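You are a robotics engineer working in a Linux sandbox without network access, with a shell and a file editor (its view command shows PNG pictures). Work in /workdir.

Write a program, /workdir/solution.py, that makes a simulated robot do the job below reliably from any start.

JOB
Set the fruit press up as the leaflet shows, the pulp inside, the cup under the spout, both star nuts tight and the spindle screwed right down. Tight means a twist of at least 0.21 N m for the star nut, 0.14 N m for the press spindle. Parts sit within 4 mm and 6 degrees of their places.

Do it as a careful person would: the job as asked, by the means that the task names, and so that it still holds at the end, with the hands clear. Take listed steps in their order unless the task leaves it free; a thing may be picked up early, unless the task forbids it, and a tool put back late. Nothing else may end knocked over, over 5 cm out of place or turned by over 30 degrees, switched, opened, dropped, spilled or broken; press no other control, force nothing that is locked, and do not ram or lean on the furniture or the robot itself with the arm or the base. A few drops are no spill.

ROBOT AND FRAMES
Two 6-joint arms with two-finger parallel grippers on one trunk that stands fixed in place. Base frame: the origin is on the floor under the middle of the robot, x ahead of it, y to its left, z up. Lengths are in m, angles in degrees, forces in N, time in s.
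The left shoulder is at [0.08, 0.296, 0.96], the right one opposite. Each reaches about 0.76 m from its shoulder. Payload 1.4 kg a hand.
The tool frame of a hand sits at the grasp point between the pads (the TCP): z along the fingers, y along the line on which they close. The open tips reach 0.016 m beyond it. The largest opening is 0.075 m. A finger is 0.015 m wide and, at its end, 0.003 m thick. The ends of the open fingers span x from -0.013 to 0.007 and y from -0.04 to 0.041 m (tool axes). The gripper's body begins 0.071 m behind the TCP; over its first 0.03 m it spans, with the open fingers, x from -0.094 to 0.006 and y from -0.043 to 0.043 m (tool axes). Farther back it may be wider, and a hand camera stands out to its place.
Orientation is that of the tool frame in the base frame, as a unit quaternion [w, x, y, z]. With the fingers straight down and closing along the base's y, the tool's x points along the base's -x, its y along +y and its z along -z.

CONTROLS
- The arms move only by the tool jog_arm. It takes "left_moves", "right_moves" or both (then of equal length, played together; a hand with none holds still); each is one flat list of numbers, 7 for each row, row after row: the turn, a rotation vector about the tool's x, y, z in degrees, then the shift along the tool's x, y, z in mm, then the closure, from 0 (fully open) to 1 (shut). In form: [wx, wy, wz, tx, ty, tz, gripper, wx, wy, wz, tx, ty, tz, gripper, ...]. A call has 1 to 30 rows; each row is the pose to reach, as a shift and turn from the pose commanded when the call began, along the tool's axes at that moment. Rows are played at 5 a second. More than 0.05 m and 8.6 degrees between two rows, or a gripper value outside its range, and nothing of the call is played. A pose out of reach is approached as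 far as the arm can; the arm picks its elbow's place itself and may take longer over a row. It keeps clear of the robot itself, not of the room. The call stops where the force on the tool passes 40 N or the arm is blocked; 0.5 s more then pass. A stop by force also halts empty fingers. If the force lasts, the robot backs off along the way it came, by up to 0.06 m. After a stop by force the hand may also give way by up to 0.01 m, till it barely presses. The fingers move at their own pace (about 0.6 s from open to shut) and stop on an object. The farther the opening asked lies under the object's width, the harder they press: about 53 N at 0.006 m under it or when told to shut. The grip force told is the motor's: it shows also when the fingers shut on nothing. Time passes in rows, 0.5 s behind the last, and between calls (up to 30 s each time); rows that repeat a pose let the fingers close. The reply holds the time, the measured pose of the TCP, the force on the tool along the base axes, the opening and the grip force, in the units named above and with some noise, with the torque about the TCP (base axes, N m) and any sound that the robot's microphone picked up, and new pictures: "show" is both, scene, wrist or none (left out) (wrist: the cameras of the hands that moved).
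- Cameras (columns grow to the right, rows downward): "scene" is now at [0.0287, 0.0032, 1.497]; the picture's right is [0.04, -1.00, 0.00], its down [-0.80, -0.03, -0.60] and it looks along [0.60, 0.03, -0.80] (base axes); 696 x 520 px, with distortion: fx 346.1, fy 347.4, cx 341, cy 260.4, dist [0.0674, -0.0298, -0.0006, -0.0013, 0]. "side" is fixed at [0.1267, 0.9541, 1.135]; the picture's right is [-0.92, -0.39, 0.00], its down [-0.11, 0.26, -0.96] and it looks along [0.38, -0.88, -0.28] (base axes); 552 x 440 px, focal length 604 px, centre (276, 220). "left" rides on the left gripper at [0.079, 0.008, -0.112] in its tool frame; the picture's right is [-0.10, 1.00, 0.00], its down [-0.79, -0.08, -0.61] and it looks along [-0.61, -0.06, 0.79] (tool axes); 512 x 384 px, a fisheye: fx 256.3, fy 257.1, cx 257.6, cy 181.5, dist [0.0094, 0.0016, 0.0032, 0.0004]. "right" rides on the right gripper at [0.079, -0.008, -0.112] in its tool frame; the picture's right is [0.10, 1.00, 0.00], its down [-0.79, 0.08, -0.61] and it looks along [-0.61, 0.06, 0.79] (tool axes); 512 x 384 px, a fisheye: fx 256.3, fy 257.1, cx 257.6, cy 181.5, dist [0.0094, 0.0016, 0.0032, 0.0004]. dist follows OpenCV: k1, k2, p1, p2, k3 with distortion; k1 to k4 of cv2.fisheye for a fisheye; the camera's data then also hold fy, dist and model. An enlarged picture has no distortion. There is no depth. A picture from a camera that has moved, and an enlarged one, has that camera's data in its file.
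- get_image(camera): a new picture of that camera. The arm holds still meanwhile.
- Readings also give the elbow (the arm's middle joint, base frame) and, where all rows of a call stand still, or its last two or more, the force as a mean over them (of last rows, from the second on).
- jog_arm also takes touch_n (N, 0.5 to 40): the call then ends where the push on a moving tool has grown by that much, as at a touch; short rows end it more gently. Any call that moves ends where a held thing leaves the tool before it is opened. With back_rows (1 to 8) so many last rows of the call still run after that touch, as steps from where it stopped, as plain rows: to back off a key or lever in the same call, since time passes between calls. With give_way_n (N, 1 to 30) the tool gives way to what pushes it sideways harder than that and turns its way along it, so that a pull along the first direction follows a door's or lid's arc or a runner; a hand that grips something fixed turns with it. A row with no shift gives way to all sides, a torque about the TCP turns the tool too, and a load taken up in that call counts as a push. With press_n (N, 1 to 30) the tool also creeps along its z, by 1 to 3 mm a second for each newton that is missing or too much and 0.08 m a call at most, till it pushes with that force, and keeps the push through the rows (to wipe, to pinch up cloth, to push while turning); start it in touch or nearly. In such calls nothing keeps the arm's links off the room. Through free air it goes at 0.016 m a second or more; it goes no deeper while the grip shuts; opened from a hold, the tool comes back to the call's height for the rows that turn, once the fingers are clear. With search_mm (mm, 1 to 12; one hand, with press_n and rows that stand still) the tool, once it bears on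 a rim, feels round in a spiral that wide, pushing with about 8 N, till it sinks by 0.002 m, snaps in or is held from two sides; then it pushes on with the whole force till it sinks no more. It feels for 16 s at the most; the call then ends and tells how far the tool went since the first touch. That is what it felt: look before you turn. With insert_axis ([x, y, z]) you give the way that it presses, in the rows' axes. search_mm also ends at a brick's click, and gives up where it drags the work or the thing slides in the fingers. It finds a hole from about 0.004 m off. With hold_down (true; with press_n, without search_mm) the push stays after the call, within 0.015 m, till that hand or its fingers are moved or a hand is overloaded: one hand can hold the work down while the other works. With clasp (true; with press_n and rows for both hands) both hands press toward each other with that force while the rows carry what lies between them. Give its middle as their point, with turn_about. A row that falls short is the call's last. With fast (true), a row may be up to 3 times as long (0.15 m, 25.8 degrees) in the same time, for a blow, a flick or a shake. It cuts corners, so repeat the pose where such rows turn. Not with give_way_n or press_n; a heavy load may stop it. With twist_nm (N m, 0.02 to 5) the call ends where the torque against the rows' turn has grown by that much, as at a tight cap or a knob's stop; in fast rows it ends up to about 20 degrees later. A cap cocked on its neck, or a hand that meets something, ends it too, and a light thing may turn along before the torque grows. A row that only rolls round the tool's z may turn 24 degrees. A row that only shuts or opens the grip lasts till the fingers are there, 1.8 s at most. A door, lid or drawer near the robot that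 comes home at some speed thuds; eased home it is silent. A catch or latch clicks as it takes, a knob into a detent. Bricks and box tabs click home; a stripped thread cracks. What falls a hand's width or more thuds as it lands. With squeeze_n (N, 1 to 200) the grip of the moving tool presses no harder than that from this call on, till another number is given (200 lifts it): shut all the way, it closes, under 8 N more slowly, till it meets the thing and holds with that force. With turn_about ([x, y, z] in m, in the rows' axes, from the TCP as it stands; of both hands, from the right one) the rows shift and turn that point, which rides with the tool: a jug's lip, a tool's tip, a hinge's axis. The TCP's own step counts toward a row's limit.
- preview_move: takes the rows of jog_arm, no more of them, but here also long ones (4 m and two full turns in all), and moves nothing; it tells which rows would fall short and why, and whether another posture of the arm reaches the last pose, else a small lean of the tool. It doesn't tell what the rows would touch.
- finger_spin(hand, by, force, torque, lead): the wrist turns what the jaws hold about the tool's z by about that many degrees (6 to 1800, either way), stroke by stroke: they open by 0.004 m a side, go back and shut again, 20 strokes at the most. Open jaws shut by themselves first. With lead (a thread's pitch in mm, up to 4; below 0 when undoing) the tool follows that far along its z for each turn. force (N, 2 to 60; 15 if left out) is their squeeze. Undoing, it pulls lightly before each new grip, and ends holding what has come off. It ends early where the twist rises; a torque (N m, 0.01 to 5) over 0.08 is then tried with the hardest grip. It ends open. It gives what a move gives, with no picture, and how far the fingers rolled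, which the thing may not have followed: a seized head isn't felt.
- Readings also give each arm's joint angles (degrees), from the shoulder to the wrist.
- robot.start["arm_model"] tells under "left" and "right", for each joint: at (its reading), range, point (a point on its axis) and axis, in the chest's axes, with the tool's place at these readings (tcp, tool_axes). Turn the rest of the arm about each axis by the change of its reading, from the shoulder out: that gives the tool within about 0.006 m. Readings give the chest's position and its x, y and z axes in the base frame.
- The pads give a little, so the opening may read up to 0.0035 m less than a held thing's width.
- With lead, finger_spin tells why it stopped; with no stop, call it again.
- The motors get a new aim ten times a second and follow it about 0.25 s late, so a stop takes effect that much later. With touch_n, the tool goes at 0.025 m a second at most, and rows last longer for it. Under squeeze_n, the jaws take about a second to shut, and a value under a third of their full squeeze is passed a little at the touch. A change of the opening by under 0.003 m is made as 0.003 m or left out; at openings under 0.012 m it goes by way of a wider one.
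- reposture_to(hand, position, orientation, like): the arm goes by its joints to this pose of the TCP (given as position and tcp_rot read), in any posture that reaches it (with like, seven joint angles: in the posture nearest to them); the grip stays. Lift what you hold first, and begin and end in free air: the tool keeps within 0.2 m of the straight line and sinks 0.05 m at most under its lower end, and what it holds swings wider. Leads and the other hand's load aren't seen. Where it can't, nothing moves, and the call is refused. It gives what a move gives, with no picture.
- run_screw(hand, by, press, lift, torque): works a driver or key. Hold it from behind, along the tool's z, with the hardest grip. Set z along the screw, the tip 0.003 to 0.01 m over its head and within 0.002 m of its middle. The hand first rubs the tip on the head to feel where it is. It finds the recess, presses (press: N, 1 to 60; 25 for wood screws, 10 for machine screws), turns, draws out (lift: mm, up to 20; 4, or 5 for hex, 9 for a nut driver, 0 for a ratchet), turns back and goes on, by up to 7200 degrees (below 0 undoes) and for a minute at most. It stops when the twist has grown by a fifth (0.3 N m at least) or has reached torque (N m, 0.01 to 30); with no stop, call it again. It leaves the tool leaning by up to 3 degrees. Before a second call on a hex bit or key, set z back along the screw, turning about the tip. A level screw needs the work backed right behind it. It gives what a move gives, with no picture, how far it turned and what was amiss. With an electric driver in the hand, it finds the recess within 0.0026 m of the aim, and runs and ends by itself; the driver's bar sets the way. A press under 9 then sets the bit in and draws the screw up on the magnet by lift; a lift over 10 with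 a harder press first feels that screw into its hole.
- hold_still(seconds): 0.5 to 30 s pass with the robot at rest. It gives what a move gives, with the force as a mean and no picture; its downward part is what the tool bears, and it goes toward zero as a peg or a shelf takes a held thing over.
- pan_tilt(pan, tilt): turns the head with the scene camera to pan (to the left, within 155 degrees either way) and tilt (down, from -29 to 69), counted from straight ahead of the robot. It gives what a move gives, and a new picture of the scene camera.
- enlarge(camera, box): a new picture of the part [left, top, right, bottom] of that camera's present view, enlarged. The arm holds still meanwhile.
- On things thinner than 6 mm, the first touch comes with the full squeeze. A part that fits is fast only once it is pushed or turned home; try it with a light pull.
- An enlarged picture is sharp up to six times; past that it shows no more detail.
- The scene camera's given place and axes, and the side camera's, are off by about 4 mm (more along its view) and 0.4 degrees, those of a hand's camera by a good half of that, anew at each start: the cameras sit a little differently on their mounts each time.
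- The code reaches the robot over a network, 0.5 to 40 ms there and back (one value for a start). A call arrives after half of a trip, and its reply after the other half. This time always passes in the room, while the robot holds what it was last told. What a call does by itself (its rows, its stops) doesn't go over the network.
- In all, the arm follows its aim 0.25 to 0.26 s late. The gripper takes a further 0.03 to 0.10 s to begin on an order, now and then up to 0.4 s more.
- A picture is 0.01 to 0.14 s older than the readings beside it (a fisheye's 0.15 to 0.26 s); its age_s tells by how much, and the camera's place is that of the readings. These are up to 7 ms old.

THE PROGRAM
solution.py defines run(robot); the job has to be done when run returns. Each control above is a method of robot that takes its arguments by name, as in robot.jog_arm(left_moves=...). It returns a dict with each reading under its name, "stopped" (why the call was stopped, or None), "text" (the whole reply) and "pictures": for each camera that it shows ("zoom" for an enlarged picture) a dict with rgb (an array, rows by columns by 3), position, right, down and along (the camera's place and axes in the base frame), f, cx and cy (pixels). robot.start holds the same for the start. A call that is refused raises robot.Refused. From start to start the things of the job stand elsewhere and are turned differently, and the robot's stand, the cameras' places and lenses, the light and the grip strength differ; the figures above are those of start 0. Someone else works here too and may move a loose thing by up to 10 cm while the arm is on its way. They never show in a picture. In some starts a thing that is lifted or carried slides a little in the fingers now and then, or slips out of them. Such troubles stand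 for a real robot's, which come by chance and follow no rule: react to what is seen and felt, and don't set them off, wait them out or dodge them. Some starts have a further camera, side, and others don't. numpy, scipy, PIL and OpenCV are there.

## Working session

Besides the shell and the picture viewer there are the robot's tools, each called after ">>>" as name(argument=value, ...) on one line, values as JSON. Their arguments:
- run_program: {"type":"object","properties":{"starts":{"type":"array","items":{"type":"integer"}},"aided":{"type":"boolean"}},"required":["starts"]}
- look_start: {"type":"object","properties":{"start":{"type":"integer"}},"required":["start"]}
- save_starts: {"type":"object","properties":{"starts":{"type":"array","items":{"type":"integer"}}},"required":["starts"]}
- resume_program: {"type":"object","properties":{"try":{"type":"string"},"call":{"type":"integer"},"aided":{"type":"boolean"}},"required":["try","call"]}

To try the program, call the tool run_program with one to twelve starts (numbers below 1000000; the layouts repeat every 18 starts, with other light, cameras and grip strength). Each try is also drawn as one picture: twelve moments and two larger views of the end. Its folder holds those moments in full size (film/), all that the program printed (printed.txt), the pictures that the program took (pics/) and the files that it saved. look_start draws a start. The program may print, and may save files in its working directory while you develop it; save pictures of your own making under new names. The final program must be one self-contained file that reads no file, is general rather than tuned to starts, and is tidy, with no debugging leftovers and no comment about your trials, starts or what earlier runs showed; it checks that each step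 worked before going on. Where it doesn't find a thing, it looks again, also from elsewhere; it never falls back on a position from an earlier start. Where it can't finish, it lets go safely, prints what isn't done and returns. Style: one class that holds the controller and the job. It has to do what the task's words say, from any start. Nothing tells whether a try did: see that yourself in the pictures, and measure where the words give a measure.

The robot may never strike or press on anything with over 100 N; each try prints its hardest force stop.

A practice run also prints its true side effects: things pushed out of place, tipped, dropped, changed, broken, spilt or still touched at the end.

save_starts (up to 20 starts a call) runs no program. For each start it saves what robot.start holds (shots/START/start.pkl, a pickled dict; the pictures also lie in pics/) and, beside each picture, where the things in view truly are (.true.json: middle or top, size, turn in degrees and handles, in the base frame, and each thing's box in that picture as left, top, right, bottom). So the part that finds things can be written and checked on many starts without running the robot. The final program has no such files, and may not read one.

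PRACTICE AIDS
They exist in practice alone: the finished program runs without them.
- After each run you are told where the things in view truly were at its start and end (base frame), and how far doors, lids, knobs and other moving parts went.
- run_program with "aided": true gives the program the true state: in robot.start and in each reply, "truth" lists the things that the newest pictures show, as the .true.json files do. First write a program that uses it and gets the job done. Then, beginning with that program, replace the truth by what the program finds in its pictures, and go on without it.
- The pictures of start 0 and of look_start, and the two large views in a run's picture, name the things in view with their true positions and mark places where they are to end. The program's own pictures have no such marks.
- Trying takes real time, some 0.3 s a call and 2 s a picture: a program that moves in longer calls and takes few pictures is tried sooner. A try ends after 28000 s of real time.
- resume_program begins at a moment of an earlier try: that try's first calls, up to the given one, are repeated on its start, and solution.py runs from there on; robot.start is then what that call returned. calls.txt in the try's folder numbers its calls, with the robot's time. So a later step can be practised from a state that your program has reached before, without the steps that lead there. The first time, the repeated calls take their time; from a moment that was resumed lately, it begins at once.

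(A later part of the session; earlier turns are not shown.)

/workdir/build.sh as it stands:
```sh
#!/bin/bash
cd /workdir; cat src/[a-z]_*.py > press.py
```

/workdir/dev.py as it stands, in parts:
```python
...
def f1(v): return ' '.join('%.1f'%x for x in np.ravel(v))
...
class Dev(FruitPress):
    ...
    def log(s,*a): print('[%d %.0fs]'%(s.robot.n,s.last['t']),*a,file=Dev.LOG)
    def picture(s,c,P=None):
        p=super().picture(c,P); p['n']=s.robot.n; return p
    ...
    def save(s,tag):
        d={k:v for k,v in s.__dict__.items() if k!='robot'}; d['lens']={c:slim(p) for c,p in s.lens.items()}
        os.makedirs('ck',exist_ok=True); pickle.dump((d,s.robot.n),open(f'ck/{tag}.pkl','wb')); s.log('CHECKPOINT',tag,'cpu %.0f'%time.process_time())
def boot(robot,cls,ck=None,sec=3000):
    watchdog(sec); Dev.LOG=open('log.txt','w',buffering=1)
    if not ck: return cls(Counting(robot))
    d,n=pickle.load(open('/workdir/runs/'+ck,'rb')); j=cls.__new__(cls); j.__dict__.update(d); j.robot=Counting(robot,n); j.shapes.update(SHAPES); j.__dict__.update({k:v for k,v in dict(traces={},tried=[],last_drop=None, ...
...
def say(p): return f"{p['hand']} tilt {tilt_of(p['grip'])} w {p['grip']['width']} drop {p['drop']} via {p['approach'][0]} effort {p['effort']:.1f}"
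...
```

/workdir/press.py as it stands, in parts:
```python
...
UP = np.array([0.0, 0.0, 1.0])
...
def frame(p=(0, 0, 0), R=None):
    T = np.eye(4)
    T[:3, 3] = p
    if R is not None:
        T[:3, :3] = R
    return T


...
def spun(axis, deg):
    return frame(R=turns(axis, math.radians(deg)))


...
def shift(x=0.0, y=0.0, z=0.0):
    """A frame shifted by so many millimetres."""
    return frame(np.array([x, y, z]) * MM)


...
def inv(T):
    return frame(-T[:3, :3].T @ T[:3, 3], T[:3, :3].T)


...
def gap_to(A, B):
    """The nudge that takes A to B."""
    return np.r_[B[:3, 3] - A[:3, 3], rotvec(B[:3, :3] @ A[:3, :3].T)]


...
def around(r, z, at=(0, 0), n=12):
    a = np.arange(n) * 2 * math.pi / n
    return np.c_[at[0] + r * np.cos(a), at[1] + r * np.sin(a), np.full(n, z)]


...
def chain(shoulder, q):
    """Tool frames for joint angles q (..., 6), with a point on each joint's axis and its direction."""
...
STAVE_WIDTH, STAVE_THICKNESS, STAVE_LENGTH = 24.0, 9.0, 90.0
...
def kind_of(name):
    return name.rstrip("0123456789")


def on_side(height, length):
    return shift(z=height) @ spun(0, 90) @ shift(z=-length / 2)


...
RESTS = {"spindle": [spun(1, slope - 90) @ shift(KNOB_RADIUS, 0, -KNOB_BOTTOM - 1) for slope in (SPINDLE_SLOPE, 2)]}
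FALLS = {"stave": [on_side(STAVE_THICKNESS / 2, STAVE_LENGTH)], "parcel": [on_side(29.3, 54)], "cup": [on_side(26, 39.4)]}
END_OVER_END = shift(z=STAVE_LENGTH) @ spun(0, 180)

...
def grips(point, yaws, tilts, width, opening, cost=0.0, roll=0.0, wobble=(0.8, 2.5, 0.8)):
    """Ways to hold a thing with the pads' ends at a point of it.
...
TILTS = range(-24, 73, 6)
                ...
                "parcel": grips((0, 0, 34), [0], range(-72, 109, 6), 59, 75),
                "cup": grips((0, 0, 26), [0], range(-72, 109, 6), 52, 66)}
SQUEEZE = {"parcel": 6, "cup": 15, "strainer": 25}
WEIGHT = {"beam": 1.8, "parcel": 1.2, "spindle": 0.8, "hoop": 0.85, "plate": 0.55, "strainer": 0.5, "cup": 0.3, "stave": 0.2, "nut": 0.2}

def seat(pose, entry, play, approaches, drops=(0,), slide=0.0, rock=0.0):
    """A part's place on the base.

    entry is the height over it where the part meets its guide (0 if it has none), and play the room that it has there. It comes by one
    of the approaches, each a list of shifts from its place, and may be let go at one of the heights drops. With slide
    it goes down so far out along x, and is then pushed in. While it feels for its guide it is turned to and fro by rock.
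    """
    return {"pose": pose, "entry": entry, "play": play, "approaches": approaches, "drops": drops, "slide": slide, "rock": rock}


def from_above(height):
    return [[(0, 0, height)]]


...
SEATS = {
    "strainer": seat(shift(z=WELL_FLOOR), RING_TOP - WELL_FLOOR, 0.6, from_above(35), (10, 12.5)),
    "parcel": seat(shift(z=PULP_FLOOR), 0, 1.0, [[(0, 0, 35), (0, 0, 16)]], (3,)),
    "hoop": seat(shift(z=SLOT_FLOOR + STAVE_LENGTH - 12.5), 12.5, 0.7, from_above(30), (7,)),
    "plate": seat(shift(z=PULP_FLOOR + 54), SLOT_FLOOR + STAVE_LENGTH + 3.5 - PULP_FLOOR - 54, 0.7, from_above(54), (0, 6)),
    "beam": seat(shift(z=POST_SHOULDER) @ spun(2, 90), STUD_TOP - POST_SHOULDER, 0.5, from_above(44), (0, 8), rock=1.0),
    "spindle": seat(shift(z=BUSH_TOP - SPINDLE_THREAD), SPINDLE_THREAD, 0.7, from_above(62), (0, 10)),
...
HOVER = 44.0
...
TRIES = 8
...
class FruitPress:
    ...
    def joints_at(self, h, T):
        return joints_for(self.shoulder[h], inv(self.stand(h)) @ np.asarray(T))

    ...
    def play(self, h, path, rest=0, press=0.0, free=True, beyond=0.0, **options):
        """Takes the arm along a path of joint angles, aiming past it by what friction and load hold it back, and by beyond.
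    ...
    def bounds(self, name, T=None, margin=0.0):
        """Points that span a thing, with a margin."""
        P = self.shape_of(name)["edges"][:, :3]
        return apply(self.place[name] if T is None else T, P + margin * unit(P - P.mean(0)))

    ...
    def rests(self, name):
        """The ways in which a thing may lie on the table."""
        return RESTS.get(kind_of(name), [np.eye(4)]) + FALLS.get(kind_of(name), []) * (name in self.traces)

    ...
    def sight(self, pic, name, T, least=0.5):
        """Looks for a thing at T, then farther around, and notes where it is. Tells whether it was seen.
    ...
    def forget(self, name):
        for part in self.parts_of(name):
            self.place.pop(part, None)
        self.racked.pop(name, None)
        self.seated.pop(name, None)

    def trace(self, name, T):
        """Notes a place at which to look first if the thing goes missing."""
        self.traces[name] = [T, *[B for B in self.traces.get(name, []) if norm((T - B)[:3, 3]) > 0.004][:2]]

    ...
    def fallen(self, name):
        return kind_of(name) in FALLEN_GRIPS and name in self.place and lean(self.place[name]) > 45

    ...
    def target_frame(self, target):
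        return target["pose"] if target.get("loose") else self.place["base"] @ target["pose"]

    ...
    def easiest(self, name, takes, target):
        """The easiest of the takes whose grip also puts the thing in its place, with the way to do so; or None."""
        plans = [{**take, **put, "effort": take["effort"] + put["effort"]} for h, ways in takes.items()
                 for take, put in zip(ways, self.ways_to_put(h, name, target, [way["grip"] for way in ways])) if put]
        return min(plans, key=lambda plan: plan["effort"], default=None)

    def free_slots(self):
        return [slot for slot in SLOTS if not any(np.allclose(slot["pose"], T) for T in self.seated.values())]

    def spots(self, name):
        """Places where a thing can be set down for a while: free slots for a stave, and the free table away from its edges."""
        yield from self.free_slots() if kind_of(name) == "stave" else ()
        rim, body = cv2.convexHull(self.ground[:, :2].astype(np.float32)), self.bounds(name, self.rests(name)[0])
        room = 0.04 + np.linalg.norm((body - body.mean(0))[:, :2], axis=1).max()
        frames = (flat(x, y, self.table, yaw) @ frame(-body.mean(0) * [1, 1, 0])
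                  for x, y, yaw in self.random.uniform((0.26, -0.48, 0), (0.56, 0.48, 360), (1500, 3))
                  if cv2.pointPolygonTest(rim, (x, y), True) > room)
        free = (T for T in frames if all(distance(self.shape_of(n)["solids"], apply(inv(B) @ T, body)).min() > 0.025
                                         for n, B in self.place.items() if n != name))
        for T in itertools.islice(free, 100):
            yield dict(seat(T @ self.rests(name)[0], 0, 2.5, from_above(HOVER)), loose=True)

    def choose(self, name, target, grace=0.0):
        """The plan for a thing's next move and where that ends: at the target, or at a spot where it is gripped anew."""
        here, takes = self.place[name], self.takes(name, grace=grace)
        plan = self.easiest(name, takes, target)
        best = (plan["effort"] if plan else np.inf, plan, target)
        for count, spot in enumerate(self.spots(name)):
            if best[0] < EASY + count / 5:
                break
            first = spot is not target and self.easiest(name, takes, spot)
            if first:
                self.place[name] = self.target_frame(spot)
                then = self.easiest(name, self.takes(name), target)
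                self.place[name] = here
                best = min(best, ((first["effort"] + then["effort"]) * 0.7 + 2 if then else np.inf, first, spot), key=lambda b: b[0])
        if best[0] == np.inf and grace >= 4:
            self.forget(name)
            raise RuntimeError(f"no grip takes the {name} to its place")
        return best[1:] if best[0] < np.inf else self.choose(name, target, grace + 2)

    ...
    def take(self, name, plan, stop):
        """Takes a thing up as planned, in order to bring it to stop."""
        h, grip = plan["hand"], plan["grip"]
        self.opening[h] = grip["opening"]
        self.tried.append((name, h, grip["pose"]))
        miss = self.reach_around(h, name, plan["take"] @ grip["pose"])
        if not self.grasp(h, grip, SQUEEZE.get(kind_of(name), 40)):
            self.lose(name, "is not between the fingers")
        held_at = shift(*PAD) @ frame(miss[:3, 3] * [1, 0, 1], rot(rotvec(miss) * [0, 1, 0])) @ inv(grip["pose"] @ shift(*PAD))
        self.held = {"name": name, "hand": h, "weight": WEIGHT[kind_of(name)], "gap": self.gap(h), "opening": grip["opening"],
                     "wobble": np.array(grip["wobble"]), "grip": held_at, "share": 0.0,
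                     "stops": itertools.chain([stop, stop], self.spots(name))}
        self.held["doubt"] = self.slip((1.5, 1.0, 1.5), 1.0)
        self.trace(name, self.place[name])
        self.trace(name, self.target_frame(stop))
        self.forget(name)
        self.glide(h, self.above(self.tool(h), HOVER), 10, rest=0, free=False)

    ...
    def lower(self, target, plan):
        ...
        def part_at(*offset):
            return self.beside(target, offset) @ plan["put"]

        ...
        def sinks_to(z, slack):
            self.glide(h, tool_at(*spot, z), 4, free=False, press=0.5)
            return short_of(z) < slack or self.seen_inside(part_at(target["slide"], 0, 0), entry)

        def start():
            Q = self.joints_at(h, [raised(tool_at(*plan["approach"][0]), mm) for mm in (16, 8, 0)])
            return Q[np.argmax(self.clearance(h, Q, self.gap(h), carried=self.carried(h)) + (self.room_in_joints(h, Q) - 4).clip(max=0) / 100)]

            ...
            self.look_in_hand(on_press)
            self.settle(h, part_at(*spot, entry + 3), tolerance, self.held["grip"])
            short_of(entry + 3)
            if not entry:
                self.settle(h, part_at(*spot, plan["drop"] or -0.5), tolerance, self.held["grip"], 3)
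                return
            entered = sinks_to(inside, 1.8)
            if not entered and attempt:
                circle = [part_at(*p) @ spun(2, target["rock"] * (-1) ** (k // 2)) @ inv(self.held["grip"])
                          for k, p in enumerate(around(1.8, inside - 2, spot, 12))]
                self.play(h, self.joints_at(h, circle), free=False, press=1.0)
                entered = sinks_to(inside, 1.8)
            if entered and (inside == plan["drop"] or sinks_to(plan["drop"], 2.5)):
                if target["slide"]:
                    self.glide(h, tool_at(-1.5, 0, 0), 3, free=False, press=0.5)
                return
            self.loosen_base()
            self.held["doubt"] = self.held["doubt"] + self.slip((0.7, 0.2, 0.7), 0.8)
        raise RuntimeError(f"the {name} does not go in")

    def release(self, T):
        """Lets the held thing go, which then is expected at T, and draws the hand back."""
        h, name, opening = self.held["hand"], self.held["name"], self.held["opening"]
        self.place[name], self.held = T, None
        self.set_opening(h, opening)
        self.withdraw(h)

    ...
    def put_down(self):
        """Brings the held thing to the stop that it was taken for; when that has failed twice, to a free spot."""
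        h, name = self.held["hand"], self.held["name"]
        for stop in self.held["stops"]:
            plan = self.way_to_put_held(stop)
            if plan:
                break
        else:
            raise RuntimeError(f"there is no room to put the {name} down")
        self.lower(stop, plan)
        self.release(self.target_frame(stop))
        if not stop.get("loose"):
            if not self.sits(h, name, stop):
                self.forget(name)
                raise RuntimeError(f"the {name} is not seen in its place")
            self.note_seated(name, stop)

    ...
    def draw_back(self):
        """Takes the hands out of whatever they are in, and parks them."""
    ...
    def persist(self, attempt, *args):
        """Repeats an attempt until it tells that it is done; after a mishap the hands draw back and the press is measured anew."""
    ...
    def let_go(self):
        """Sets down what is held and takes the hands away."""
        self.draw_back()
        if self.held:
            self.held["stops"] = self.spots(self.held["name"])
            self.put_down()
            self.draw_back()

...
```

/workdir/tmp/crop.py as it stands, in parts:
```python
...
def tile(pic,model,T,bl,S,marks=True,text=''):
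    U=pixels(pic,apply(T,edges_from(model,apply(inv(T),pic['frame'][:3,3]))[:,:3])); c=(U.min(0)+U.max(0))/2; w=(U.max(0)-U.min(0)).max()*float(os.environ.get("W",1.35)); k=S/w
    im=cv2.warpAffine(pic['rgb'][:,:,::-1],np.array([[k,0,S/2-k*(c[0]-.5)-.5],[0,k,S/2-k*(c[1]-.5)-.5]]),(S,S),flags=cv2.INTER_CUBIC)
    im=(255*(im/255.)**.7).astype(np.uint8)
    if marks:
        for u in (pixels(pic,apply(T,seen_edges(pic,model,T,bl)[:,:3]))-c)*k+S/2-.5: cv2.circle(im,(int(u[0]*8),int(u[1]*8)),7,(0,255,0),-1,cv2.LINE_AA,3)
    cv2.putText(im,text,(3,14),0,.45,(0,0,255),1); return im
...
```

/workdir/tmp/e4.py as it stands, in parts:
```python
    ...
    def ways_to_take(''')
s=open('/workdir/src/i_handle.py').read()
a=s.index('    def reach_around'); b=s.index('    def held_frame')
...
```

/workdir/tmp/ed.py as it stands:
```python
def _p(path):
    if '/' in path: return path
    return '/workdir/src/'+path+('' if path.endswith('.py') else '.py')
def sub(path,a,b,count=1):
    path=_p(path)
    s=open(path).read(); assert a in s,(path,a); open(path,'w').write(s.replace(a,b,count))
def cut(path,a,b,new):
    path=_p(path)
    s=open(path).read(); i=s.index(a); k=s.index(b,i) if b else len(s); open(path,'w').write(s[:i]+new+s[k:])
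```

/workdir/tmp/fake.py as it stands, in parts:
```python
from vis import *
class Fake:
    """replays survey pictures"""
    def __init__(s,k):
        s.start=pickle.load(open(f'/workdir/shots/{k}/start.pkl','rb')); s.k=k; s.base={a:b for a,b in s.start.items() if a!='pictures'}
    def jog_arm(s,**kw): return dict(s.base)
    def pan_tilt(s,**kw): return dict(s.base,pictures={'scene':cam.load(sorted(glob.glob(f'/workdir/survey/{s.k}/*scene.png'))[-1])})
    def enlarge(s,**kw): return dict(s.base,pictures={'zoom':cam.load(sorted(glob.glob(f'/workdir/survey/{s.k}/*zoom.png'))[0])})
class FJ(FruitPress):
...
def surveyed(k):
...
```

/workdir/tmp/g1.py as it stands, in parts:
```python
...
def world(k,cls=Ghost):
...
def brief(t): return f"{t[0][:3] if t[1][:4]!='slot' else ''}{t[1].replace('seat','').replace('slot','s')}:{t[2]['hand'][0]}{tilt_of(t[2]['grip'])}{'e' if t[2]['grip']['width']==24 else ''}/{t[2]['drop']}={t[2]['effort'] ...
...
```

View /workdir/tmp/m.png

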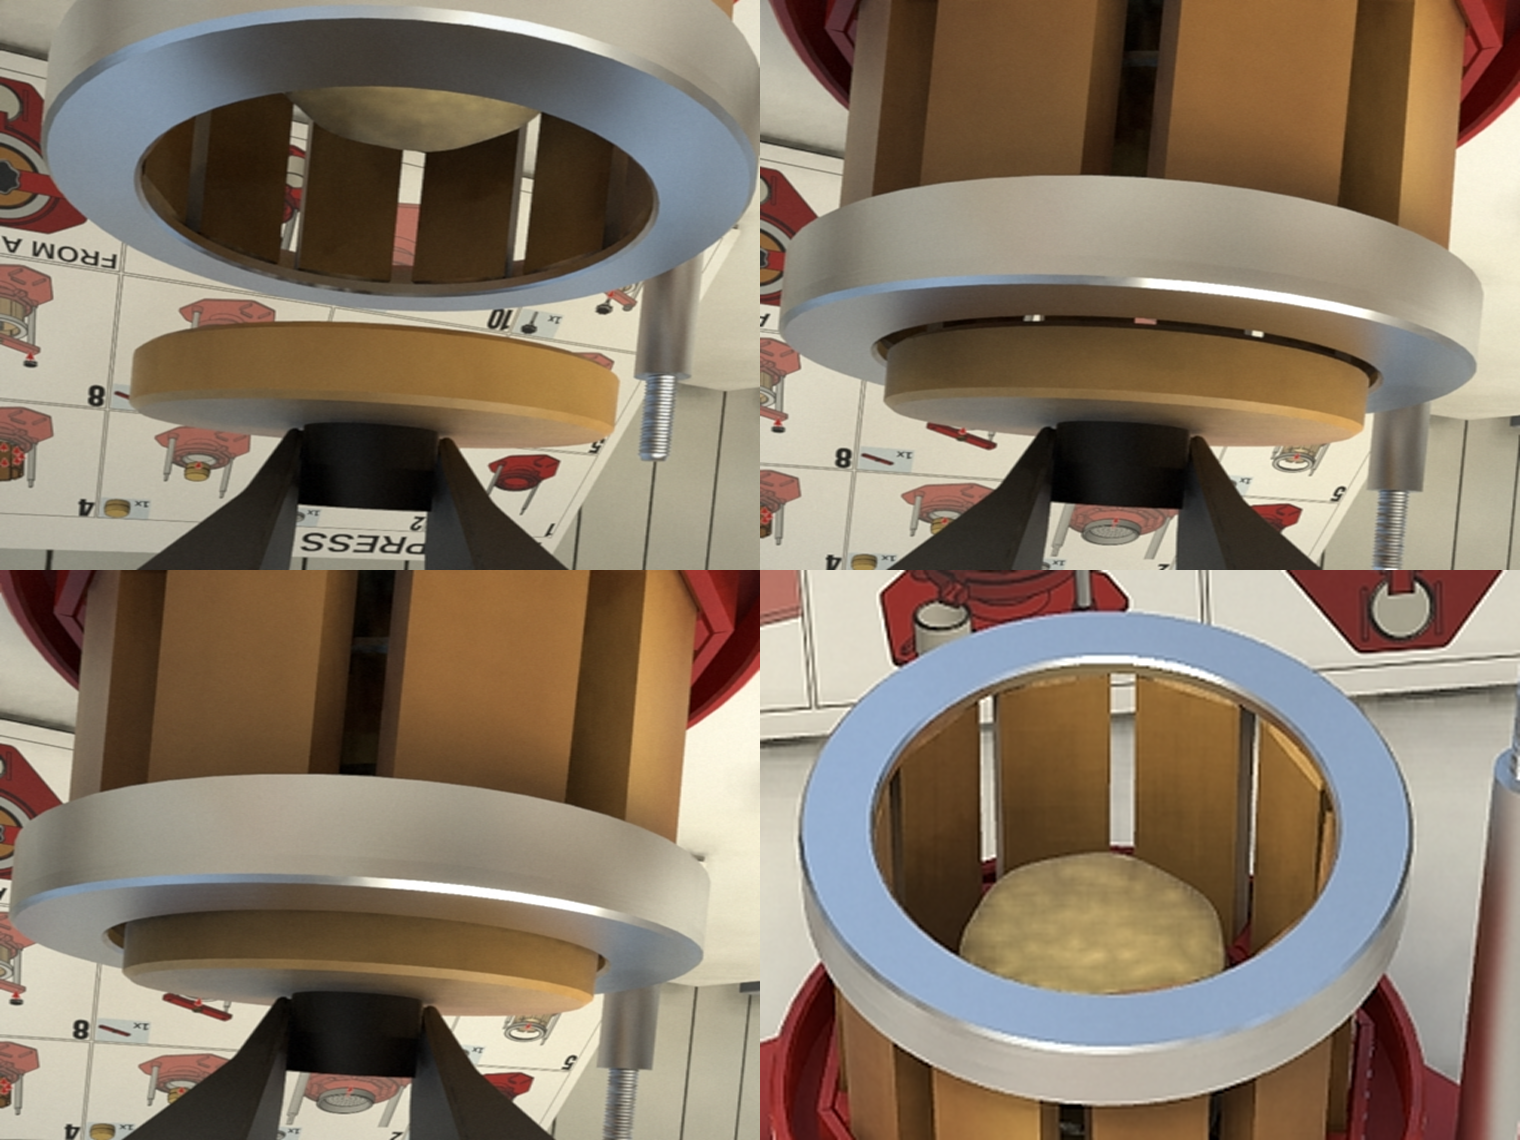

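```bash
cd /workdir; cat > tmp/e1.py <<'E'
from ed import *
sub('c_parts','''FALLS = {"stave": [on_side(STAVE_THICKNESS / 2, STAVE_LENGTH)], "parcel": [on_side(29.3, 54)], "cup": [on_side(26, 39.4)]}
''','''FALLS = {"stave": [on_side(STAVE_THICKNESS / 2, STAVE_LENGTH)], "parcel": [on_side(29.3, 54)], "cup": [on_side(26, 39.4)],
         "beam": [on_side(15, 16)]}
''')
sub('c_parts','''                "cup": grips((0, 0, 26), [0], range(-72, 109, 6), 52, 66)}
''','''                "cup": grips((0, 0, 26), [0], range(-72, 109, 6), 52, 66),
                "beam": [g for x in (25, -25) for g in grips((x, 8, 8), [0, 180], TILTS, 16, 27, roll=-90)]}
''')
sub('c_parts','''def seat(pose, entry, play, approaches, drops=(0,), slide=0.0, rock=0.0):''','''def seat(pose, entry, play, approaches, drops=(0,), slide=0.0, rock=0.0, snags=0.0):''')
sub('c_parts','''is turned to and fro by rock.
    """
    return {"pose": pose, "entry": entry, "play": play, "approaches": approaches, "drops": drops, "slide": slide, "rock": rock}''','''is turned to and fro by rock.
    Over the next snags of its way something may jut into the guide.
    """
    return {"pose": pose, "entry": entry, "play": play, "approaches": approaches, "drops": drops, "slide": slide, "rock": rock, "snags": snags}''')
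sub('c_parts','''0.7, from_above(54), (0, 6)),''','''0.7, from_above(54),
                  (0, 6, 12, 18), snags=8),''')
sub('h_plan','''    def spots(self, name):
        """Places where a thing can be set down for a while: free slots for a stave, and the free table away from its edges."""
        yield from self.free_slots() if kind_of(name) == "stave" else ()
        rim, body = cv2.convexHull(self.ground[:, :2].astype(np.float32)), self.bounds(name, self.rests(name)[0])
''','''    def spots(self, name, leaning=False):
        """Places where a thing can be set down for a while: free slots for a stave, and the free table away from its edges.

        With leaning it is let go on an edge, from which it tips into its usual rest.
        """
        yield from self.free_slots() if kind_of(name) == "stave" and not leaning else ()
        rim, body = cv2.convexHull(self.ground[:, :2].astype(np.float32)), self.bounds(name, self.rests(name)[0])
        edge = frame((0, body[:, 1].min(), 0))
        tipped = edge @ spun(0, leaning * (45 if kind_of(name) == "beam" else 22)) @ inv(edge)
''')
sub('h_plan','''            yield dict(seat(T @ self.rests(name)[0], 0, 2.5, from_above(HOVER)), loose=True)
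''','''            yield dict(seat(T @ tipped @ self.rests(name)[0], 0, 2.5, from_above(HOVER)), loose=True, rest=T @ self.rests(name)[0])

    def rest_frame(self, stop):
        """Where a thing comes to rest that is let go at a stop."""
        return stop["rest"] if stop.get("loose") else self.target_frame(stop)
''')
sub('h_plan','''        plan = self.easiest(name, takes, target)
        best = (plan["effort"] if plan else np.inf, plan, target)
        for count, spot in enumerate(self.spots(name)):''','''        toppled = name == "beam" and self.fallen(name)
        plan = None if toppled else self.easiest(name, takes, target)
        best = (plan["effort"] if plan else np.inf, plan, target)
        for count, spot in enumerate(self.spots(name, toppled)):''')
sub('h_plan','''                self.place[name] = self.target_frame(spot)
''','''                self.place[name] = self.rest_frame(spot)
''')
sub('i_handle','''itertools.chain([stop, stop], self.spots(name))}''','''itertools.chain([stop, stop], self.spots(name), self.spots(name, True), [stop] * TRIES)}''')
sub('i_handle','''        self.trace(name, self.target_frame(stop))
''','''        self.trace(name, self.rest_frame(stop))
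''')
sub('i_handle','''        def start():
''','''        def stir(top, bottom, rounds):
            way = np.tile(around(2.0, 0, spot, 12), (rounds, 1)) + np.outer(np.linspace(top, bottom, 12 * rounds), UP)
            tools = [part_at(*p) @ spun(2, target["rock"] * (-1) ** (k // 2)) @ inv(self.held["grip"]) for k, p in enumerate(way)]
            self.play(h, self.joints_at(h, tools), free=False, press=1.0)

        def start():
''')
cut('i_handle','''                circle = [part_at''','''                if target["slide"]:''','''                stir(inside - 2, inside - 2, 1)
                entered = sinks_to(inside, 1.8)
            if entered and target["snags"]:
                stir(inside, inside - target["snags"], 3)
            if entered and (inside == plan["drop"] or sinks_to(plan["drop"], 2.5 + target["snags"] / 2)):
''')
sub('i_handle','''        self.release(self.target_frame(stop))
''','''        self.release(self.target_frame(stop))
        self.place[name] = self.rest_frame(stop)
''')
sub('k_job','''            self.held["stops"] = self.spots(self.held["name"])
''','''            self.held["stops"] = itertools.chain(*(self.spots(self.held["name"], leaning) for leaning in (False, True)))
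''')
E
cd tmp; python e1.py; cd ..; ./build.sh; sed -n '/def lower/,/def release/p' press.py | tail -32
cat > tmp/g5.py <<'E'
from g1 import *
def one(k):
    j=world(k); out=[]
    for rep in range(2):
        j=world(k); t0=time.process_time()
        j.place['beam']=j.place['beam']@spun(2,180*rep)@FALLS['beam'][0]
        try: j.persist(j.advance,'beam',SEATS['beam']); out.append(' '.join(brief(t) for t in j.trail))
        except Exception as e: out.append(repr(e)+' '.join(brief(t) for t in j.trail))
        out.append('cpu %.0f'%(time.process_time()-t0))
    return f'{k} '+' | '.join(out)
for o in Pool(2).imap(one,range(1,18)): print(o,flush=True)
E
cd tmp; timeout 400 python g5.py
```

```text
        self.go(h, self.barest_posture(h, start()))
        self.look_in_hand(False)
        self.go(h, start())
        self.look_in_hand(on_press)
        for offset in plan["approach"][1:]:
            self.glide(h, tool_at(*offset), 7, rest=0)
        sight = unit(apply(inv(self.target_frame(target)) @ tool_at(0, 0, 0), self.camera_place[h])[:2])
        tolerance = spread((target["play"], target["play"], 1.2), (1.2, 1.2, 1.5 if self.shape_of(name)["period"] else 20))
        for attempt, along in enumerate((0, 0, 1.8, -1.8, 3.4, -3.4)):
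            spot = sight * along + (target["slide"], 0)
            self.glide(h, tool_at(*spot, entry + 3), 7)
            self.look_in_hand(on_press)
            self.settle(h, part_at(*spot, entry + 3), tolerance, self.held["grip"])
            short_of(entry + 3)
            if not entry:
                self.settle(h, part_at(*spot, plan["drop"] or -0.5), tolerance, self.held["grip"], 3)
                return
            entered = sinks_to(inside, 1.8)
            if not entered and attempt:
                stir(inside - 2, inside - 2, 1)
                entered = sinks_to(inside, 1.8)
            if entered and target["snags"]:
                stir(inside, inside - target["snags"], 3)
            if entered and (inside == plan["drop"] or sinks_to(plan["drop"], 2.5 + target["snags"] / 2)):
                if target["slide"]:
                    self.glide(h, tool_at(-1.5, 0, 0), 3, free=False, press=0.5)
                return
            self.loosen_base()
            self.held["doubt"] = self.held["doubt"] + self.slip((0.7, 0.2, 0.7), 0.8)
        raise RuntimeError(f"the {name} does not go in")

    def release(self, T):
1 beaspot:l90/0=1.3 bea:l48/0=1.1 | cpu 3 | beaspot:l90/0=1.0 bea:l48/0=1.2 | cpu 2
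2 beaspot:r90/0=0.6 bea:r48/0=1.6 | cpu 2 | beaspot:l90/0=1.1 bea:l48/0=2.0 | cpu 4
3 beaspot:l90/0=1.6 bea:l48/0=1.3 | cpu 4 | beaspot:l90/0=1.1 bea:l48/0=1.2 | cpu 2
4 beaspot:r90/0=1.6 bea:r48/0=1.2 | cpu 1 | beaspot:l90/0=1.0 bea:l18/0=1.0 | cpu 2
5 beaspot:l90/0=1.6 bea:l48/0=1.3 | cpu 3 | beaspot:l90/0=1.0 bea:l48/0=1.3 | cpu 2
6 beaspot:l90/0=2.4 bea:l36/0=1.7 | cpu 4 | beaspot:l90/0=2.1 bea:l48/0=1.2 | cpu 4
7 beaspot:l90/0=1.7 bea:l54e/0=2.9 | cpu 4 | beaspot:l90/0=3.1 bea:l54e/0=2.9 | cpu 4
8 beaspot:l90/0=1.5 bea:l42/0=1.2 | cpu 4 | beaspot:l90/0=0.9 bea:l48/0=1.2 | cpu 2
9 beaspot:r90/0=0.6 bea:r48/0=1.3 | cpu 1 | beaspot:r90/0=0.7 bea:r48/0=1.3 | cpu 1
10 beaspot:l90/0=1.1 bea:l48/0=2.2 | cpu 5 | beaspot:l90/0=1.0 bea:l48/0=2.2 | cpu 3
11 beaspot:r90/0=1.6 bea:l48/0=1.8 | cpu 2 | beaspot:r90/0=2.0 bea:l48/0=1.8 | cpu 3
12 beaspot:r90/0=1.5 bea:r42/0=1.3 | cpu 2 | beaspot:l90/0=0.8 bea:l48/0=1.2 | cpu 6
13 beaspot:r90/0=2.8 bea:l48/0=1.3 | cpu 3 | beaspot:r90/0=2.8 bea:l48/0=1.3 | cpu 4
14 beaspot:l90/0=1.3 bea:l54e/0=2.9 | cpu 4 | beaspot:l90/0=2.7 bea:l54e/0=2.9 | cpu 4
15 beaspot:r90/0=0.7 beaspot:r90/0=0.7 bea:r54e/0=3.1 | cpu 1 | beaspot:r90/0=0.7 beaspot:r90/0=0.7 bea:r54e/0=3.1 | cpu 1
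16 beaspot:r90/0=0.8 bea:r48e/0=2.9 | cpu 1 | beaspot:r90/0=0.6 bea:r48e/0=2.9 | cpu 1
17 beaspot:r90/0=0.5 bea:r30/0=1.2 | cpu 1 | beaspot:l90/0=2.9 bea:l48/0=1.3 | cpu 2
```

```bash
cd /workdir; cat > solution.py <<'E'
import sys; sys.path.insert(0,'/workdir')
from dev import *
def run(robot):
    j=boot(robot,Dev,None,2400)
    try:
        j.persist(j.prepare)
        takes=j.takes('beam'); best=None
        for k,spot in enumerate(itertools.islice(j.spots('beam'),25)):
            edge=shift(y=-15)
            spot=dict(spot,pose=spot['rest']@edge@spun(0,76)@inv(edge),drops=(0,8,16))
            p=j.easiest('beam',takes,spot)
            if p and (not best or p['effort']<best[0]['effort']): best=(p,spot)
        j.log('TOPPLE',say(best[0]))
        j.take('beam',*best); j.put_down(); j.forget('beam'); j.draw_back()
        j.save('toppled')
        j.persist(j.advance,'beam',SEATS['beam'])
        takes=j.takes('plate')
        best=min(((p,s) for s in itertools.islice(j.spots('plate',True),10) for p in [j.easiest('plate',takes,s)] if p),key=lambda b:b[0]['effort'])
        j.log('LEAN',say(best[0]))
        j.take('plate',*best); j.put_down(); j.draw_back()
        T=j.place['plate']; j.log('plate seen',j.sight(j.picture('scene',j.bounds('plate',margin=.03)),'plate',T),f1(gap_to(T,j.place['plate'])/U1))
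        j.log('END')
    except Exception as e: j.log('FAILED',traceback.format_exc()[-900:])
E
```

```text
(no output)
```

>>> run_program(starts=[62,21,24,29,32,52], aided=true)

```text
start 62: the program ran to its end; ended at 184 s after 87 calls; force stops 3, the hardest at 46 N; side effects: press beam is still touched; picture: runs/045_start62/film.png
truly, at the start (base frame, m): press base middle [0.437, 0.013, 0.838], turned -89.0 degrees; oak stave middle [0.332, 0.353, 0.791], turned -95.0 degrees; oak stave middle [0.329, 0.317, 0.791], turned -95.0 degrees; oak stave middle [0.326, 0.281, 0.791], turned -95.0 degrees; oak stave middle [0.323, 0.245, 0.791], turned -95.0 degrees; oak stave middle [0.32, 0.21, 0.791], turned -95.0 degrees; oak stave middle [0.384, 0.349, 0.791], turned -95.0 degrees; oak stave middle [0.381, 0.313, 0.791], turned -95.0 degrees; oak stave middle [0.378, 0.277, 0.791], turned -95.0 degrees; oak stave middle [0.375, 0.241, 0.791], turned -95.0 degrees; oak stave middle [0.372, 0.205, 0.791], turned -95.0 degrees; strainer dish middle [0.43, -0.37, 0.749], turned 176.0 degrees; apple pulp parcel middle [0.616, 0.097, 0.767], turned -79.0 degrees; top hoop middle [0.554, -0.206, 0.748], turned -86.0 degrees; pressing plate middle [0.409, -0.186, 0.757], turned -98.0 degrees; cross beam middle [0.314, -0.262, 0.752], turned -86.0 degrees
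truly, at the end (base frame, m): press base middle [0.437, 0.013, 0.838], turned -89.0 degrees; oak stave middle [0.332, 0.353, 0.791], turned -95.0 degrees; oak stave middle [0.329, 0.317, 0.791], turned -95.0 degrees; oak stave middle [0.326, 0.281, 0.791], turned -95.0 degrees; oak stave middle [0.323, 0.245, 0.791], turned -95.0 degrees; oak stave middle [0.32, 0.21, 0.791], turned -95.0 degrees; oak stave middle [0.384, 0.349, 0.791], turned -95.0 degrees; oak stave middle [0.381, 0.313, 0.791], turned -95.0 degrees; oak stave middle [0.378, 0.277, 0.791], turned -95.0 degrees; oak stave middle [0.375, 0.241, 0.791], turned -95.0 degrees; oak stave middle [0.372, 0.205, 0.791], turned -95.0 degrees; strainer dish middle [0.43, -0.37, 0.749], turned 176.0 degrees; apple pulp parcel middle [0.616, 0.097, 0.767], turned -79.0 degrees; top hoop middle [0.554, -0.206, 0.748], turned -86.0 degrees; pressing plate middle [0.409, -0.186, 0.757], turned -98.0 degrees; cross beam middle [0.492, -0.452, 0.809], turned -111.0 degrees

start 21: the program ran to its end; ended at 141 s after 66 calls; force stops 0; side effects: none; picture: runs/045_start21/film.png
truly, at the start (base frame, m): press base middle [0.434, -0.06, 0.838], turned -89.0 degrees; oak stave middle [0.378, 0.284, 0.791], turned -94.0 degrees; oak stave middle [0.376, 0.248, 0.791], turned -94.0 degrees; oak stave middle [0.374, 0.212, 0.791], turned -94.0 degrees; oak stave middle [0.371, 0.176, 0.791], turned -94.0 degrees; oak stave middle [0.369, 0.141, 0.791], turned -94.0 degrees; oak stave middle [0.43, 0.281, 0.791], turned -94.0 degrees; oak stave middle [0.428, 0.245, 0.791], turned -94.0 degrees; oak stave middle [0.425, 0.209, 0.791], turned -94.0 degrees; oak stave middle [0.423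, 0.173, 0.791], turned -94.0 degrees; oak stave middle [0.421, 0.137, 0.791], turned -94.0 degrees; strainer dish middle [0.387, -0.375, 0.749], turned -80.0 degrees; apple pulp parcel middle [0.509, 0.153, 0.767], turned -86.0 degrees; top hoop middle [0.557, -0.263, 0.748], turned -93.0 degrees; pressing plate middle [0.389, -0.265, 0.757], turned -91.0 degrees; cross beam middle [0.287, -0.329, 0.752], turned -80.0 degrees
truly, at the end (base frame, m): press base middle [0.434, -0.06, 0.838], turned -89.0 degrees; oak stave middle [0.378, 0.284, 0.791], turned -94.0 degrees; oak stave middle [0.376, 0.248, 0.791], turned -94.0 degrees; oak stave middle [0.374, 0.212, 0.791], turned -94.0 degrees; oak stave middle [0.371, 0.176, 0.791], turned -94.0 degrees; oak stave middle [0.369, 0.141, 0.791], turned -94.0 degrees; oak stave middle [0.43, 0.281, 0.791], turned -94.0 degrees; oak stave middle [0.428, 0.245, 0.791], turned -94.0 degrees; oak stave middle [0.425, 0.209, 0.791], turned -94.0 degrees; oak stave middle [0.423, 0.173, 0.791], turned -94.0 degrees; oak stave middle [0.421, 0.137, 0.791], turned -94.0 degrees; strainer dish middle [0.387, -0.375, 0.749], turned -80.0 degrees; apple pulp parcel middle [0.509, 0.153, 0.767], turned -86.0 degrees; top hoop middle [0.557, -0.263, 0.748], turned -93.0 degrees; pressing plate middle [0.389, -0.265, 0.757], turned -91.0 degrees; cross beam middle [0.287, -0.329, 0.752], turned -80.0 degrees

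start 24: the program ran to its end; ended at 141 s after 67 calls; force stops 0; side effects: none; picture: runs/045_start24/film.png
truly, at the start (base frame, m): press base middle [0.407, -0.053, 0.838], turned -89.0 degrees; oak stave middle [0.344, 0.295, 0.791], turned -112.0 degrees; oak stave middle [0.331, 0.262, 0.791], turned -112.0 degrees; oak stave middle [0.317, 0.228, 0.791], turned -112.0 degrees; oak stave middle [0.304, 0.195, 0.791], turned -112.0 degrees; oak stave middle [0.291, 0.161, 0.791], turned -112.0 degrees; oak stave middle [0.392, 0.276, 0.791], turned -112.0 degrees; oak stave middle [0.379, 0.242, 0.791], turned -112.0 degrees; oak stave middle [0.366, 0.209, 0.791], turned -112.0 degrees; oak stave middle [0.352, 0.175, 0.791], turned -112.0 degrees; oak stave middle [0.339, 0.142, 0.791], turned -112.0 degrees; strainer dish middle [0.478, -0.457, 0.749], turned 103.0 degrees; apple pulp parcel middle [0.482, 0.151, 0.767], turned 96.0 degrees; top hoop middle [0.536, -0.25, 0.748], turned -90.0 degrees; pressing plate middle [0.409, -0.249, 0.757], turned -86.0 degrees; cross beam middle [0.289, -0.349, 0.752], turned -96.0 degrees
truly, at the end (base frame, m): press base middle [0.407, -0.053, 0.838], turned -89.0 degrees; oak stave middle [0.344, 0.295, 0.791], turned -112.0 degrees; oak stave middle [0.331, 0.262, 0.791], turned -112.0 degrees; oak stave middle [0.317, 0.228, 0.791], turned -112.0 degrees; oak stave middle [0.304, 0.195, 0.791], turned -112.0 degrees; oak stave middle [0.291, 0.161, 0.791], turned -112.0 degrees; oak stave middle [0.392, 0.276, 0.791], turned -112.0 degrees; oak stave middle [0.379, 0.242, 0.791], turned -112.0 degrees; oak stave middle [0.366, 0.209, 0.791], turned -112.0 degrees;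 oak stave middle [0.352, 0.175, 0.791], turned -112.0 degrees; oak stave middle [0.339, 0.142, 0.791], turned -112.0 degrees; strainer dish middle [0.478, -0.457, 0.749], turned 103.0 degrees; apple pulp parcel middle [0.482, 0.151, 0.767], turned 96.0 degrees; top hoop middle [0.536, -0.25, 0.748], turned -90.0 degrees; pressing plate middle [0.409, -0.249, 0.757], turned -86.0 degrees; cross beam middle [0.289, -0.349, 0.752], turned -96.0 degrees

start 29: the program ran to its end; ended at 143 s after 67 calls; force stops 0; side effects: none; picture: runs/045_start29/film.png
truly, at the start (base frame, m): press base middle [0.429, -0.152, 0.838], turned -90.0 degrees; oak stave middle [0.322, 0.18, 0.791], turned -90.0 degrees; oak stave middle [0.322, 0.144, 0.791], turned -90.0 degrees; oak stave middle [0.321, 0.108, 0.791], turned -90.0 degrees; oak stave middle [0.321, 0.072, 0.791], turned -90.0 degrees; oak stave middle [0.321, 0.036, 0.791], turned -90.0 degrees; oak stave middle [0.374, 0.18, 0.791], turned -90.0 degrees; oak stave middle [0.374, 0.144, 0.791], turned -90.0 degrees; oak stave middle [0.373, 0.108, 0.791], turned -90.0 degrees; oak stave middle [0.373, 0.072, 0.791], turned -90.0 degrees; oak stave middle [0.373, 0.036, 0.791], turned -90.0 degrees; strainer dish middle [0.45, -0.499, 0.749], turned 37.0 degrees; apple pulp parcel middle [0.5, 0.049, 0.767], turned -10.0 degrees; top hoop middle [0.535, -0.35, 0.748], turned -90.0 degrees; pressing plate middle [0.397, -0.339, 0.757], turned -93.0 degrees; cross beam middle [0.294, -0.431, 0.752], turned 104.0 degrees
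truly, at the end (base frame, m): press base middle [0.429, -0.152, 0.838], turned -90.0 degrees; oak stave middle [0.322, 0.18, 0.791], turned -90.0 degrees; oak stave middle [0.322, 0.144, 0.791], turned -90.0 degrees; oak stave middle [0.321, 0.108, 0.791], turned -90.0 degrees; oak stave middle [0.321, 0.072, 0.791], turned -90.0 degrees; oak stave middle [0.321, 0.036, 0.791], turned -90.0 degrees; oak stave middle [0.374, 0.18, 0.791], turned -90.0 degrees; oak stave middle [0.374, 0.144, 0.791], turned -90.0 degrees; oak stave middle [0.373, 0.108, 0.791], turned -90.0 degrees; oak stave middle [0.373, 0.072, 0.791], turned -90.0 degrees; oak stave middle [0.373, 0.036, 0.791], turned -90.0 degrees; strainer dish middle [0.45, -0.499, 0.749], turned 37.0 degrees; apple pulp parcel middle [0.5, 0.049, 0.767], turned -10.0 degrees; top hoop middle [0.535, -0.35, 0.748], turned -90.0 degrees; pressing plate middle [0.397, -0.339, 0.757], turned -93.0 degrees; cross beam middle [0.294, -0.431, 0.752], turned 104.0 degrees

start 32: the program ran to its end; ended at 459 s after 292 calls; force stops 0; side effects: none; picture: runs/045_start32/film.png
truly, at the start (base frame, m): press base middle [0.475, -0.1, 0.838], turned -90.0 degrees; oak stave middle [0.373, 0.202, 0.791], turned -91.0 degrees; oak stave middle [0.373, 0.166, 0.791], turned -91.0 degrees; oak stave middle [0.372, 0.13, 0.791], turned -91.0 degrees; oak stave middle [0.372, 0.094, 0.791], turned -91.0 degrees; oak stave middle [0.371, 0.058, 0.791], turned -91.0 degrees; oak stave middle [0.425, 0.201, 0.791], turned -91.0 degrees; oak stave middle [0.425, 0.165, 0.791], turned -91.0 degrees; oak stave middle [0.424, 0.129, 0.791], turned -91.0 degrees; oak stave middle [0.424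, 0.093, 0.791], turned -91.0 degrees; oak stave middle [0.423, 0.057, 0.791], turned -91.0 degrees; strainer dish middle [0.445, -0.526, 0.749], turned 53.0 degrees; apple pulp parcel middle [0.403, 0.298, 0.767], turned -124.0 degrees; top hoop middle [0.582, -0.296, 0.748], turned -86.0 degrees; pressing plate middle [0.434, -0.314, 0.757], turned -82.0 degrees; cross beam middle [0.336, -0.339, 0.752], turned -89.0 degrees
truly, at the end (base frame, m): press base middle [0.475, -0.1, 0.838], turned -90.0 degrees; oak stave middle [0.373, 0.202, 0.791], turned -91.0 degrees; oak stave middle [0.373, 0.166, 0.791], turned -91.0 degrees; oak stave middle [0.372, 0.13, 0.791], turned -91.0 degrees; oak stave middle [0.372, 0.094, 0.791], turned -91.0 degrees; oak stave middle [0.371, 0.058, 0.791], turned -91.0 degrees; oak stave middle [0.425, 0.201, 0.791], turned -91.0 degrees; oak stave middle [0.425, 0.165, 0.791], turned -91.0 degrees; oak stave middle [0.424, 0.129, 0.791], turned -91.0 degrees; oak stave middle [0.424, 0.093, 0.791], turned -91.0 degrees; oak stave middle [0.423, 0.057, 0.791], turned -91.0 degrees; strainer dish middle [0.445, -0.526, 0.749], turned 53.0 degrees; apple pulp parcel middle [0.403, 0.298, 0.767], turned -124.0 degrees; top hoop middle [0.582, -0.296, 0.748], turned -86.0 degrees; pressing plate middle [0.434, -0.314, 0.757], turned -82.0 degrees; cross beam middle [0.572, -0.485, 0.755], turned -66.0 degrees
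Trying again: the beam is not where it was.
Trying again: the beam is not where it was.
Trying again: no grip takes the beam to its place.
Trying again: the beam is not where it was.
Trying again: no grip takes the beam to its place.

start 52: the program ran to its end; ended at 372 s after 214 calls; force stops 0; side effects: none; picture: runs/045_start52/film.png
truly, at the start (base frame, m): press base middle [0.517, -0.084, 0.838], turned -89.0 degrees; oak stave middle [0.334, 0.232, 0.791], turned -68.0 degrees; oak stave middle [0.347, 0.199, 0.791], turned -68.0 degrees; oak stave middle [0.361, 0.166, 0.791], turned -68.0 degrees; oak stave middle [0.375, 0.132, 0.791], turned -68.0 degrees; oak stave middle [0.388, 0.099, 0.791], turned -68.0 degrees; oak stave middle [0.382, 0.252, 0.791], turned -68.0 degrees; oak stave middle [0.396, 0.219, 0.791], turned -68.0 degrees; oak stave middle [0.409, 0.185, 0.791], turned -68.0 degrees; oak stave middle [0.423, 0.152, 0.791], turned -68.0 degrees; oak stave middle [0.436, 0.119, 0.791], turned -68.0 degrees; strainer dish middle [0.659, -0.494, 0.749], turned -5.0 degrees; apple pulp parcel middle [0.536, 0.096, 0.767], turned 163.0 degrees; top hoop middle [0.604, -0.309, 0.748], turned -101.0 degrees; pressing plate middle [0.459, -0.281, 0.757], turned 8.0 degrees; cross beam middle [0.315, -0.422, 0.752], turned 85.0 degrees
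truly, at the end (base frame, m): press base middle [0.517, -0.084, 0.838], turned -89.0 degrees; oak stave middle [0.334, 0.232, 0.791], turned -68.0 degrees; oak stave middle [0.347, 0.199, 0.791], turned -68.0 degrees; oak stave middle [0.361, 0.166, 0.791], turned -68.0 degrees; oak stave middle [0.375, 0.132, 0.791], turned -68.0 degrees; oak stave middle [0.388, 0.099, 0.791], turned -68.0 degrees; oak stave middle [0.382, 0.252, 0.791], turned -68.0 degrees; oak stave middle [0.396, 0.219, 0.791], turned -68.0 degrees; oak stave middle [0.409, 0.185, 0.791], turned -68.0 degrees; oak stave middle [0.423, 0.152, 0.791], turned -68.0 degrees; oak stave middle [0.436, 0.119, 0.791], turned -68.0 degrees; strainer dish middle [0.659, -0.494, 0.749], turned -5.0 degrees; apple pulp parcel middle [0.536, 0.096, 0.767], turned 163.0 degrees; top hoop middle [0.604, -0.309, 0.748], turned -101.0 degrees; pressing plate middle [0.495, -0.473, 0.757], turned 149.0 degrees; cross beam middle [0.546, -0.084, 0.92], turned -89.0 degrees
```

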